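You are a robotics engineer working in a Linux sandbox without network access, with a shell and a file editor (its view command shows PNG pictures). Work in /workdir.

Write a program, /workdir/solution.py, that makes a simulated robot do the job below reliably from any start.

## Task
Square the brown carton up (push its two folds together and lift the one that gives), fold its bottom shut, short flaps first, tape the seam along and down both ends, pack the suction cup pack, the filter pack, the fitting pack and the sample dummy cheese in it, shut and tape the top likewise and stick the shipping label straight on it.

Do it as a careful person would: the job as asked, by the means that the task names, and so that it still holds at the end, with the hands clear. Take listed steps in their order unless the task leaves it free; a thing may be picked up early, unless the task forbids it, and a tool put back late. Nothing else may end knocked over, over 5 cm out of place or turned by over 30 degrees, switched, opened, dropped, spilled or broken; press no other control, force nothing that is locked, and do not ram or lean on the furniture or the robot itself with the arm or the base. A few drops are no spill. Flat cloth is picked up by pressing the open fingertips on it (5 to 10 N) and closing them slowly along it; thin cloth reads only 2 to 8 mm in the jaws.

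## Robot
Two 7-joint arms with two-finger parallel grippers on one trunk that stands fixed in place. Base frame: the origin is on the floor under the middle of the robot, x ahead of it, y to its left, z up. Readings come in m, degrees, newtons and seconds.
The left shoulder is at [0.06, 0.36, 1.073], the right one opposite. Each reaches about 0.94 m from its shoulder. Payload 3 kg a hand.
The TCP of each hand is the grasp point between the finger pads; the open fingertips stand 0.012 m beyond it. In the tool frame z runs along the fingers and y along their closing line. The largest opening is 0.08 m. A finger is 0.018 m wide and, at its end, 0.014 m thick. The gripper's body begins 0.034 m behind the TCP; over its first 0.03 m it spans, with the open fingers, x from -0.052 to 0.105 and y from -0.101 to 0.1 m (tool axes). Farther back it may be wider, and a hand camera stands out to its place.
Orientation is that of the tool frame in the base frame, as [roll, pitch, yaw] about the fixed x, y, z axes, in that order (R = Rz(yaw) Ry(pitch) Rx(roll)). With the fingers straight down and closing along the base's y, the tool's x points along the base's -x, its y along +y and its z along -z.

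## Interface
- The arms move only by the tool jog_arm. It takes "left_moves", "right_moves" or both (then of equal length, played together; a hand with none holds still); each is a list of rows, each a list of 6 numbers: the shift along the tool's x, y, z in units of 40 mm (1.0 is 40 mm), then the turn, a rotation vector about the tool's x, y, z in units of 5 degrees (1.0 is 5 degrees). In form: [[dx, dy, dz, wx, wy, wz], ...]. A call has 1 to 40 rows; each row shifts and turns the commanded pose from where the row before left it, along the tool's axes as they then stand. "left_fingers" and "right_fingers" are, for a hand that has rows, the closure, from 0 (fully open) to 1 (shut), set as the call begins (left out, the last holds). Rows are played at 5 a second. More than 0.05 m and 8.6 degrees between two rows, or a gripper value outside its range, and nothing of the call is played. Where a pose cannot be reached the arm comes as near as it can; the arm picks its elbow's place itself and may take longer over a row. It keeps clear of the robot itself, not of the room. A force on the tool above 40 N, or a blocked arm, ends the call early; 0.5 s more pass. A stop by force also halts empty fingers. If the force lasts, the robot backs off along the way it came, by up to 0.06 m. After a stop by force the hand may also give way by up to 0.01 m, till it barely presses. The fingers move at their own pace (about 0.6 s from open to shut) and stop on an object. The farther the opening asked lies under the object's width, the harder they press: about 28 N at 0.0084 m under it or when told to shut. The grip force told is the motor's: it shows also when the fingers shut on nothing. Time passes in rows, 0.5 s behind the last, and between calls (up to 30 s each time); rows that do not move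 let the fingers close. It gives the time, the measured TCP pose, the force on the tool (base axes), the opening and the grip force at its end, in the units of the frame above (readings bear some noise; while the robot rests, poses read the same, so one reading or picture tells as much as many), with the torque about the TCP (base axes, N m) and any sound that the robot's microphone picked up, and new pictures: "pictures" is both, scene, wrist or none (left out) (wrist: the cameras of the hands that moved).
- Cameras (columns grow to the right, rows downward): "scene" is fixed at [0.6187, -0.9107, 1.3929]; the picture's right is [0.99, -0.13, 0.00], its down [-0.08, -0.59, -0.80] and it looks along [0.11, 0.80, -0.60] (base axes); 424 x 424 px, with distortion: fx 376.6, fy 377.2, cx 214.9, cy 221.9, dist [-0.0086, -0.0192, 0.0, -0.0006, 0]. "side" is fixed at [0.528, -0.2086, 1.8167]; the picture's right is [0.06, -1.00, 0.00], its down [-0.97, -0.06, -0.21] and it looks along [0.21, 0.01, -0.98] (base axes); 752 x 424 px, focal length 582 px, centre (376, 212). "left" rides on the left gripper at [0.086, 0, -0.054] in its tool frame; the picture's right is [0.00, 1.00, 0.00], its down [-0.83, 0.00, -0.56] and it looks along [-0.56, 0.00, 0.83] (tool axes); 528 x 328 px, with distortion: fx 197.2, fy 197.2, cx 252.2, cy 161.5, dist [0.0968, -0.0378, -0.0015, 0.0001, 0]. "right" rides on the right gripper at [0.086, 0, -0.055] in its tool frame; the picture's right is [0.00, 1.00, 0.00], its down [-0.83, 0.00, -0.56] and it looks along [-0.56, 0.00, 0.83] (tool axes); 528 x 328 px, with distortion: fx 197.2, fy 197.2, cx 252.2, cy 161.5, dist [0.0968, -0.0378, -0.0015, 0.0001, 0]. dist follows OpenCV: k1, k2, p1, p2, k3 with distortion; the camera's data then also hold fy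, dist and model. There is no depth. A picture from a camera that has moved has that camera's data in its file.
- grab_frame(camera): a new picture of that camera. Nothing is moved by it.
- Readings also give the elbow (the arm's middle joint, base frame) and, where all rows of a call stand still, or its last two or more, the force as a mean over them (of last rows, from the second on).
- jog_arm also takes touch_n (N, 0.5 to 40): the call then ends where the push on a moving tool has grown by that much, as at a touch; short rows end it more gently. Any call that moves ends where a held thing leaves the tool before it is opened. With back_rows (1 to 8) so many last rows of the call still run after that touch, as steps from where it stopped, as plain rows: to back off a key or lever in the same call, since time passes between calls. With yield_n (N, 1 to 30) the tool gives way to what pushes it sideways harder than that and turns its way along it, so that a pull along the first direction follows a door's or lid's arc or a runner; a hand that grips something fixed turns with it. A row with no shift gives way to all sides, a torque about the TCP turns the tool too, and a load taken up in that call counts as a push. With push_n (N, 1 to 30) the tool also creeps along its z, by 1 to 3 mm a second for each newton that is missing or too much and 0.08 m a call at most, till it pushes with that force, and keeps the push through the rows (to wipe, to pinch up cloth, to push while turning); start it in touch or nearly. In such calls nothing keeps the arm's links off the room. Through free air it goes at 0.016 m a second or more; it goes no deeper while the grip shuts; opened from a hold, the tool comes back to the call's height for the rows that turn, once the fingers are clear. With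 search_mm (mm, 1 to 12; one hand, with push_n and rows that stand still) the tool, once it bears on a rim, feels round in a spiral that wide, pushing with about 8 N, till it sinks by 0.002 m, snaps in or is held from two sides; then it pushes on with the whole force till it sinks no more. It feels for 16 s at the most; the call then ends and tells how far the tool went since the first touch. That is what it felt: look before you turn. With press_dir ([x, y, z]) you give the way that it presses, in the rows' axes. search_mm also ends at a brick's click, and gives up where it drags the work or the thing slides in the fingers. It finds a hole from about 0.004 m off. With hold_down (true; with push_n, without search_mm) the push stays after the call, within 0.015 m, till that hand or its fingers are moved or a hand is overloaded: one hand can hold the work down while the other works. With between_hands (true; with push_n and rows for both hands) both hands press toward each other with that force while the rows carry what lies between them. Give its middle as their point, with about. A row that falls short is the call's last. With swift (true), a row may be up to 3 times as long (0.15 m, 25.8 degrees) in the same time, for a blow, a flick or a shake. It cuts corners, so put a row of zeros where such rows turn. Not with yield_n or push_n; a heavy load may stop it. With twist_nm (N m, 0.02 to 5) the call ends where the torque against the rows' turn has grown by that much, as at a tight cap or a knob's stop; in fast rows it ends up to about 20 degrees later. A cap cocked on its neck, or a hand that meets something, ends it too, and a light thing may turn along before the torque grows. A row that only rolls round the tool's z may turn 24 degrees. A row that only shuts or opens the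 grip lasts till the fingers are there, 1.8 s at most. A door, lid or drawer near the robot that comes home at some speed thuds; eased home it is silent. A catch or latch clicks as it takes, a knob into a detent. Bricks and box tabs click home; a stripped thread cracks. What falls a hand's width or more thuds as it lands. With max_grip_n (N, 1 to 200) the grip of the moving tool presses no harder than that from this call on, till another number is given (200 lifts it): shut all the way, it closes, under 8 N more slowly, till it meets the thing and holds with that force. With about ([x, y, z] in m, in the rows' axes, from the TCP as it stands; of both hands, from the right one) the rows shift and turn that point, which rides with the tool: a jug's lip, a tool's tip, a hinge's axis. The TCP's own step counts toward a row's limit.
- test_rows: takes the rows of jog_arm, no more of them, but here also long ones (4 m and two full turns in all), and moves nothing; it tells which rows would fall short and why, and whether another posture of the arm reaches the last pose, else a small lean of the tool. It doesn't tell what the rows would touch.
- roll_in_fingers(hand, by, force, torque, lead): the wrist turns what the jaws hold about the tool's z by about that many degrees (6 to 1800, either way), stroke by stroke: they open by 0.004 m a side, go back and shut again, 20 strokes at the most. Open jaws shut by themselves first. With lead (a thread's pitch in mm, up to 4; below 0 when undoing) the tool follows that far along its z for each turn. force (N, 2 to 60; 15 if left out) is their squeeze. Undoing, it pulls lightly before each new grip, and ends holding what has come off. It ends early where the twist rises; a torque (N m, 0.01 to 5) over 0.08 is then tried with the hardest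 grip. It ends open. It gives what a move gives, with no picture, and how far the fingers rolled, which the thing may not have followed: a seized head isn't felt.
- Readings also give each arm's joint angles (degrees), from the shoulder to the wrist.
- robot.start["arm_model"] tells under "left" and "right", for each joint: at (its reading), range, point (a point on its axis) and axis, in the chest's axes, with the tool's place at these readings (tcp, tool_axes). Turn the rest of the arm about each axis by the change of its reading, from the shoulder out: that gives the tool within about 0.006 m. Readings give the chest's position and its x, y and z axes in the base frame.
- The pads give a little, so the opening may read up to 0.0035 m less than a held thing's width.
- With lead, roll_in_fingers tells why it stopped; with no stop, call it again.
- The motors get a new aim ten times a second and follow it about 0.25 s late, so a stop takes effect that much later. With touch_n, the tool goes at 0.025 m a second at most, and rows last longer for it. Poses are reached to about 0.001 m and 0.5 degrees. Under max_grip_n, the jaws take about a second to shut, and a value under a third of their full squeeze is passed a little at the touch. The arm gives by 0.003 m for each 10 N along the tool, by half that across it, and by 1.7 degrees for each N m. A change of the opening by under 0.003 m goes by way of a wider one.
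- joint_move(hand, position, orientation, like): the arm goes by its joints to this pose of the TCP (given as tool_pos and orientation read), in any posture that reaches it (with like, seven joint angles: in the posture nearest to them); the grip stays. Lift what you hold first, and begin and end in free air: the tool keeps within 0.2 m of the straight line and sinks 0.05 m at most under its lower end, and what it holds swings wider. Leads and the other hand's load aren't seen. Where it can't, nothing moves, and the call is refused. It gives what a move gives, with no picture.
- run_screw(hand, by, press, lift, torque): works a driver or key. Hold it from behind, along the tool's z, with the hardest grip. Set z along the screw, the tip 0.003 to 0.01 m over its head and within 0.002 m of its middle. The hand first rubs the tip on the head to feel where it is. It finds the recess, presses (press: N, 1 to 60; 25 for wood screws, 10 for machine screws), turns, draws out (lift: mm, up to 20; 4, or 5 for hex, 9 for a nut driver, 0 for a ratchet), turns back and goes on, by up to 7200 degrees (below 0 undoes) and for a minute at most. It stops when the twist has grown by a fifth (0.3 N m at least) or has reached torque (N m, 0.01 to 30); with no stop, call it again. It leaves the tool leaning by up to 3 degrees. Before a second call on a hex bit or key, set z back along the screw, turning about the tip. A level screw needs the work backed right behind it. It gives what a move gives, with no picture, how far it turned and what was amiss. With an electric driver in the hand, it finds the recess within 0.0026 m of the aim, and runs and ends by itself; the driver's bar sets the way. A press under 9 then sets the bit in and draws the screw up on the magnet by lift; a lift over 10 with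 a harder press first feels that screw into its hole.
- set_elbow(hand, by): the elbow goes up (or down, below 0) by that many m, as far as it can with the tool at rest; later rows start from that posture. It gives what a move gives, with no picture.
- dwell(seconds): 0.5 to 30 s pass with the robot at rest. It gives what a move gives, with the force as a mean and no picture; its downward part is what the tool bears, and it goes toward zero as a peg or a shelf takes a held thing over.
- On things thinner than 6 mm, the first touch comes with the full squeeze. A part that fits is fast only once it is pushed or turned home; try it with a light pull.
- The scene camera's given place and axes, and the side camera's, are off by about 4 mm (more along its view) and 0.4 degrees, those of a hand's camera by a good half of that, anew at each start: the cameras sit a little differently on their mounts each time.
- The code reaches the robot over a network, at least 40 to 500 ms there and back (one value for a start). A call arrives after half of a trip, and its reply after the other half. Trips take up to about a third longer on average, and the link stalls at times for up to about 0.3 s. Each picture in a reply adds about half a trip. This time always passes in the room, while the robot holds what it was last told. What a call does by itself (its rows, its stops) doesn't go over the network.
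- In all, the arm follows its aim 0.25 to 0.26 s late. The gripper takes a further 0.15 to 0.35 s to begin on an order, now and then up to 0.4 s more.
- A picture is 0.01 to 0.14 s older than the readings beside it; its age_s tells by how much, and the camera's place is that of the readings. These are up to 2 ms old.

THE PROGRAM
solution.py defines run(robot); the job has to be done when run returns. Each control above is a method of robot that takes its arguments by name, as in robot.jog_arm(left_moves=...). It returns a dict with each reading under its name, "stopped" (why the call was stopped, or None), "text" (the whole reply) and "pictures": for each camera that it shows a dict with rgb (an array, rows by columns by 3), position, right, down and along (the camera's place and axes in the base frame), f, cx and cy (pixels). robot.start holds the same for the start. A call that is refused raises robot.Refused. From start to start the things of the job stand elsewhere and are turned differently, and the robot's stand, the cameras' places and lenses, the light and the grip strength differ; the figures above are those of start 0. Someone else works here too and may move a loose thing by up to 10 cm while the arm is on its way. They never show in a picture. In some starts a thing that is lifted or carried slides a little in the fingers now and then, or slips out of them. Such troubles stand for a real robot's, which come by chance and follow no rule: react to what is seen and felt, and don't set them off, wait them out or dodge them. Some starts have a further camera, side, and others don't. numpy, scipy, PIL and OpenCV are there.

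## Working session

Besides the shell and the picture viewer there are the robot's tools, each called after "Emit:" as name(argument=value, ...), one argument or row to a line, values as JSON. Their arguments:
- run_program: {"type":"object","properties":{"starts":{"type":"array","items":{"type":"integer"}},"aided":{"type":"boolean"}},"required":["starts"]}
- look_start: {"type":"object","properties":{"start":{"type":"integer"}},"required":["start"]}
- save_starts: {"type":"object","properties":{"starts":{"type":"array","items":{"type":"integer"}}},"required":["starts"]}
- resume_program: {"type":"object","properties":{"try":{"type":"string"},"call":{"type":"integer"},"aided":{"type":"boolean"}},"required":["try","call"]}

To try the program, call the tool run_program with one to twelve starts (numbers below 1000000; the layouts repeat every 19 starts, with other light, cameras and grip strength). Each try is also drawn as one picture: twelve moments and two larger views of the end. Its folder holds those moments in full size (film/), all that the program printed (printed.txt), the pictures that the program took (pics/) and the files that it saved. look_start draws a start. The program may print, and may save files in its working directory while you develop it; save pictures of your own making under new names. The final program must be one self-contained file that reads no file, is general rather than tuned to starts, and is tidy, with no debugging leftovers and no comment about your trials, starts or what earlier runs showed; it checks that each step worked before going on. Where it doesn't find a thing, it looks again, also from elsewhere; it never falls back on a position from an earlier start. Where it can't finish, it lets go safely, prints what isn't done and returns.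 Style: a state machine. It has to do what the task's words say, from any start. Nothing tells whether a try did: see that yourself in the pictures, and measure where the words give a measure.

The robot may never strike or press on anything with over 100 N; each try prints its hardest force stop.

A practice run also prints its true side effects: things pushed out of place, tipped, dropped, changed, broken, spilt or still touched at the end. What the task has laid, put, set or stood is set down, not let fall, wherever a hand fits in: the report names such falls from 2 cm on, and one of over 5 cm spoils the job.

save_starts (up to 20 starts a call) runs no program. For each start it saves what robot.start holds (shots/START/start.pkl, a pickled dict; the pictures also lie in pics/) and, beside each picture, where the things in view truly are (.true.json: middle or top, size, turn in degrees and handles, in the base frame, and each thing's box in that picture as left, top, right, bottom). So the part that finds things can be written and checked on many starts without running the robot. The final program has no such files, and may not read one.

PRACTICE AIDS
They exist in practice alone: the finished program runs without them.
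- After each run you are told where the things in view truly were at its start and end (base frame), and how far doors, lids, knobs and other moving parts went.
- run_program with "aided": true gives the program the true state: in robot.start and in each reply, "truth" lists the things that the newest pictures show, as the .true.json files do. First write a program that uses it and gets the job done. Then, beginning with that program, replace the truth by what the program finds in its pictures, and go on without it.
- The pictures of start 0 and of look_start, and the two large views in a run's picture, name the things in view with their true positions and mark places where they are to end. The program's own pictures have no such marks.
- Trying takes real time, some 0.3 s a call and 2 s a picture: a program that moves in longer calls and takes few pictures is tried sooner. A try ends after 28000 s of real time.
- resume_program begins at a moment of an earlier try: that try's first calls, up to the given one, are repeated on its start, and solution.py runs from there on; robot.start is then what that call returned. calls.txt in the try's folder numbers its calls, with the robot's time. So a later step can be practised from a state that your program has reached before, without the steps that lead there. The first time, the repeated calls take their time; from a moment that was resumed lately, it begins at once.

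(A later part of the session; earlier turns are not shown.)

View /workdir/v/a.png

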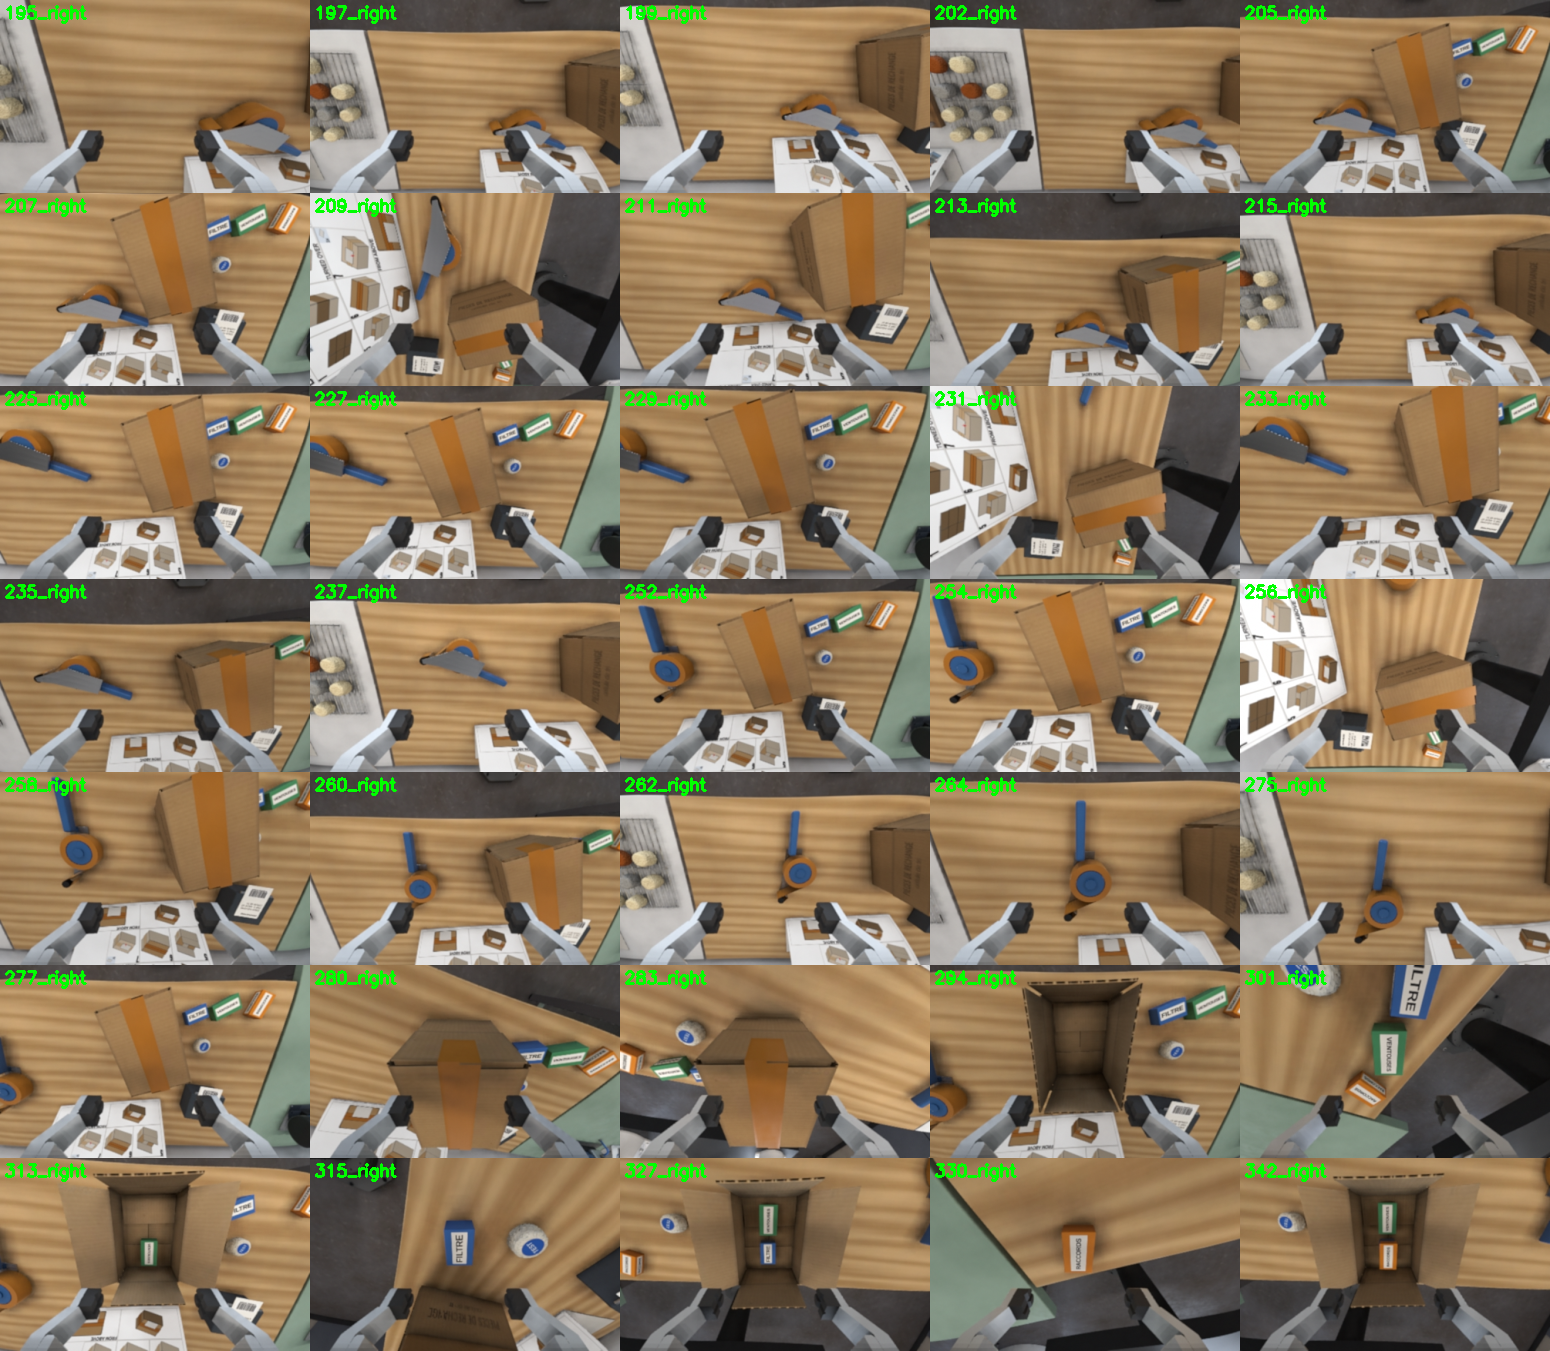

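```bash
cd /workdir; cmp solution.py solution_103.py && echo "solution.py is the file that ran in 103"; sed -n 1,22p solution.py; grep -n "#" solution.py | cut -c1-150; grep -n -i "truth\|pickle\|imwrite\|\bopen(\|trial\|debug\|sleep" solution.py; tail -5 solution.py
```

```text
solution.py is the file that ran in 103
"""Squares up a flat carton, shuts and tapes its bottom, packs it, shuts and tapes its top and labels it.

The job is a state machine (class Job). Lengths are in metres, angles in degrees, forces in newtons,
and all places are in the base frame.
"""
import re
from collections import Counter
from copy import copy
from functools import partial
from itertools import product
from typing import NamedTuple

import cv2
import numpy as np
from scipy.optimize import least_squares
from scipy.spatial.transform import Rotation

X, Y, Z = np.eye(3)
HANDS = ("left", "right")
SIDE = {"left": 1, "right": -1}
OTHER = {"left": "right", "right": "left"}
OPENING = 0.08
31:# ---------------------------------------------------------------- geometry
108:# ---------------------------------------------------------------- arms
285:# ---------------------------------------------------------------- pictures
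297:    # log(red / green), log(blue / green) and how far they may stray
301:    # The camera's drawn place and axes in the tool frame, and the outline (right, down; mm) that it would see
302:    # of an open finger's black pad at PAD_DEPTH.
415:# ---------------------------------------------------------------- finding things that lie on the table
660:    # The ways in which it can rest: the tilt of its hub's axis, and the range of its turn about that axis.
729:# ---------------------------------------------------------------- finding the standing carton
793:# ---------------------------------------------------------------- planning room for the work
1203:# ---------------------------------------------------------------- poses at the carton and with the tape gun
1204:# A standing carton is a Place at the height of its long flaps' hinges, heading along its seam.
1270:# ---------------------------------------------------------------- the job
1283:    # After a setback in a state: the state to go on with, how often, and the hands that let go for it, last first.
1343:    # ------------------------------------------------------------ after a setback
1395:    # ------------------------------------------------------------ moving about and looking
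1521:    # ------------------------------------------------------------ making room
1638:    # ------------------------------------------------------------ squaring the carton up
1650:        # The fingers slip on the card, so they turn ahead of it by as much as it lagged the last time.
1773:    # ------------------------------------------------------------ shutting the flaps
1799:        # The right elbow has to pass the left wrist, so it is swung out and the hand comes in slowly from the side.
1877:    # ------------------------------------------------------------ taping
1942:        # The handle swings out toward the left hand, so the turn begins well away from it.
1967:        # Under load the gun turns in the jaws, so the hand presses in the way that leaves the roller where it is.
2197:    # ------------------------------------------------------------ packing
2262:    # ------------------------------------------------------------ the label
2278:        # The lower jaw lifts the stiff label's edge to the jaws' slant before they shut, lest they lever it.
2310:            # A label that sits askew in the jaws doesn't reach down as far.
2343:            # It may have clung to the fingers that brought it.
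        return None


def run(robot):
    Job(robot).run()
```

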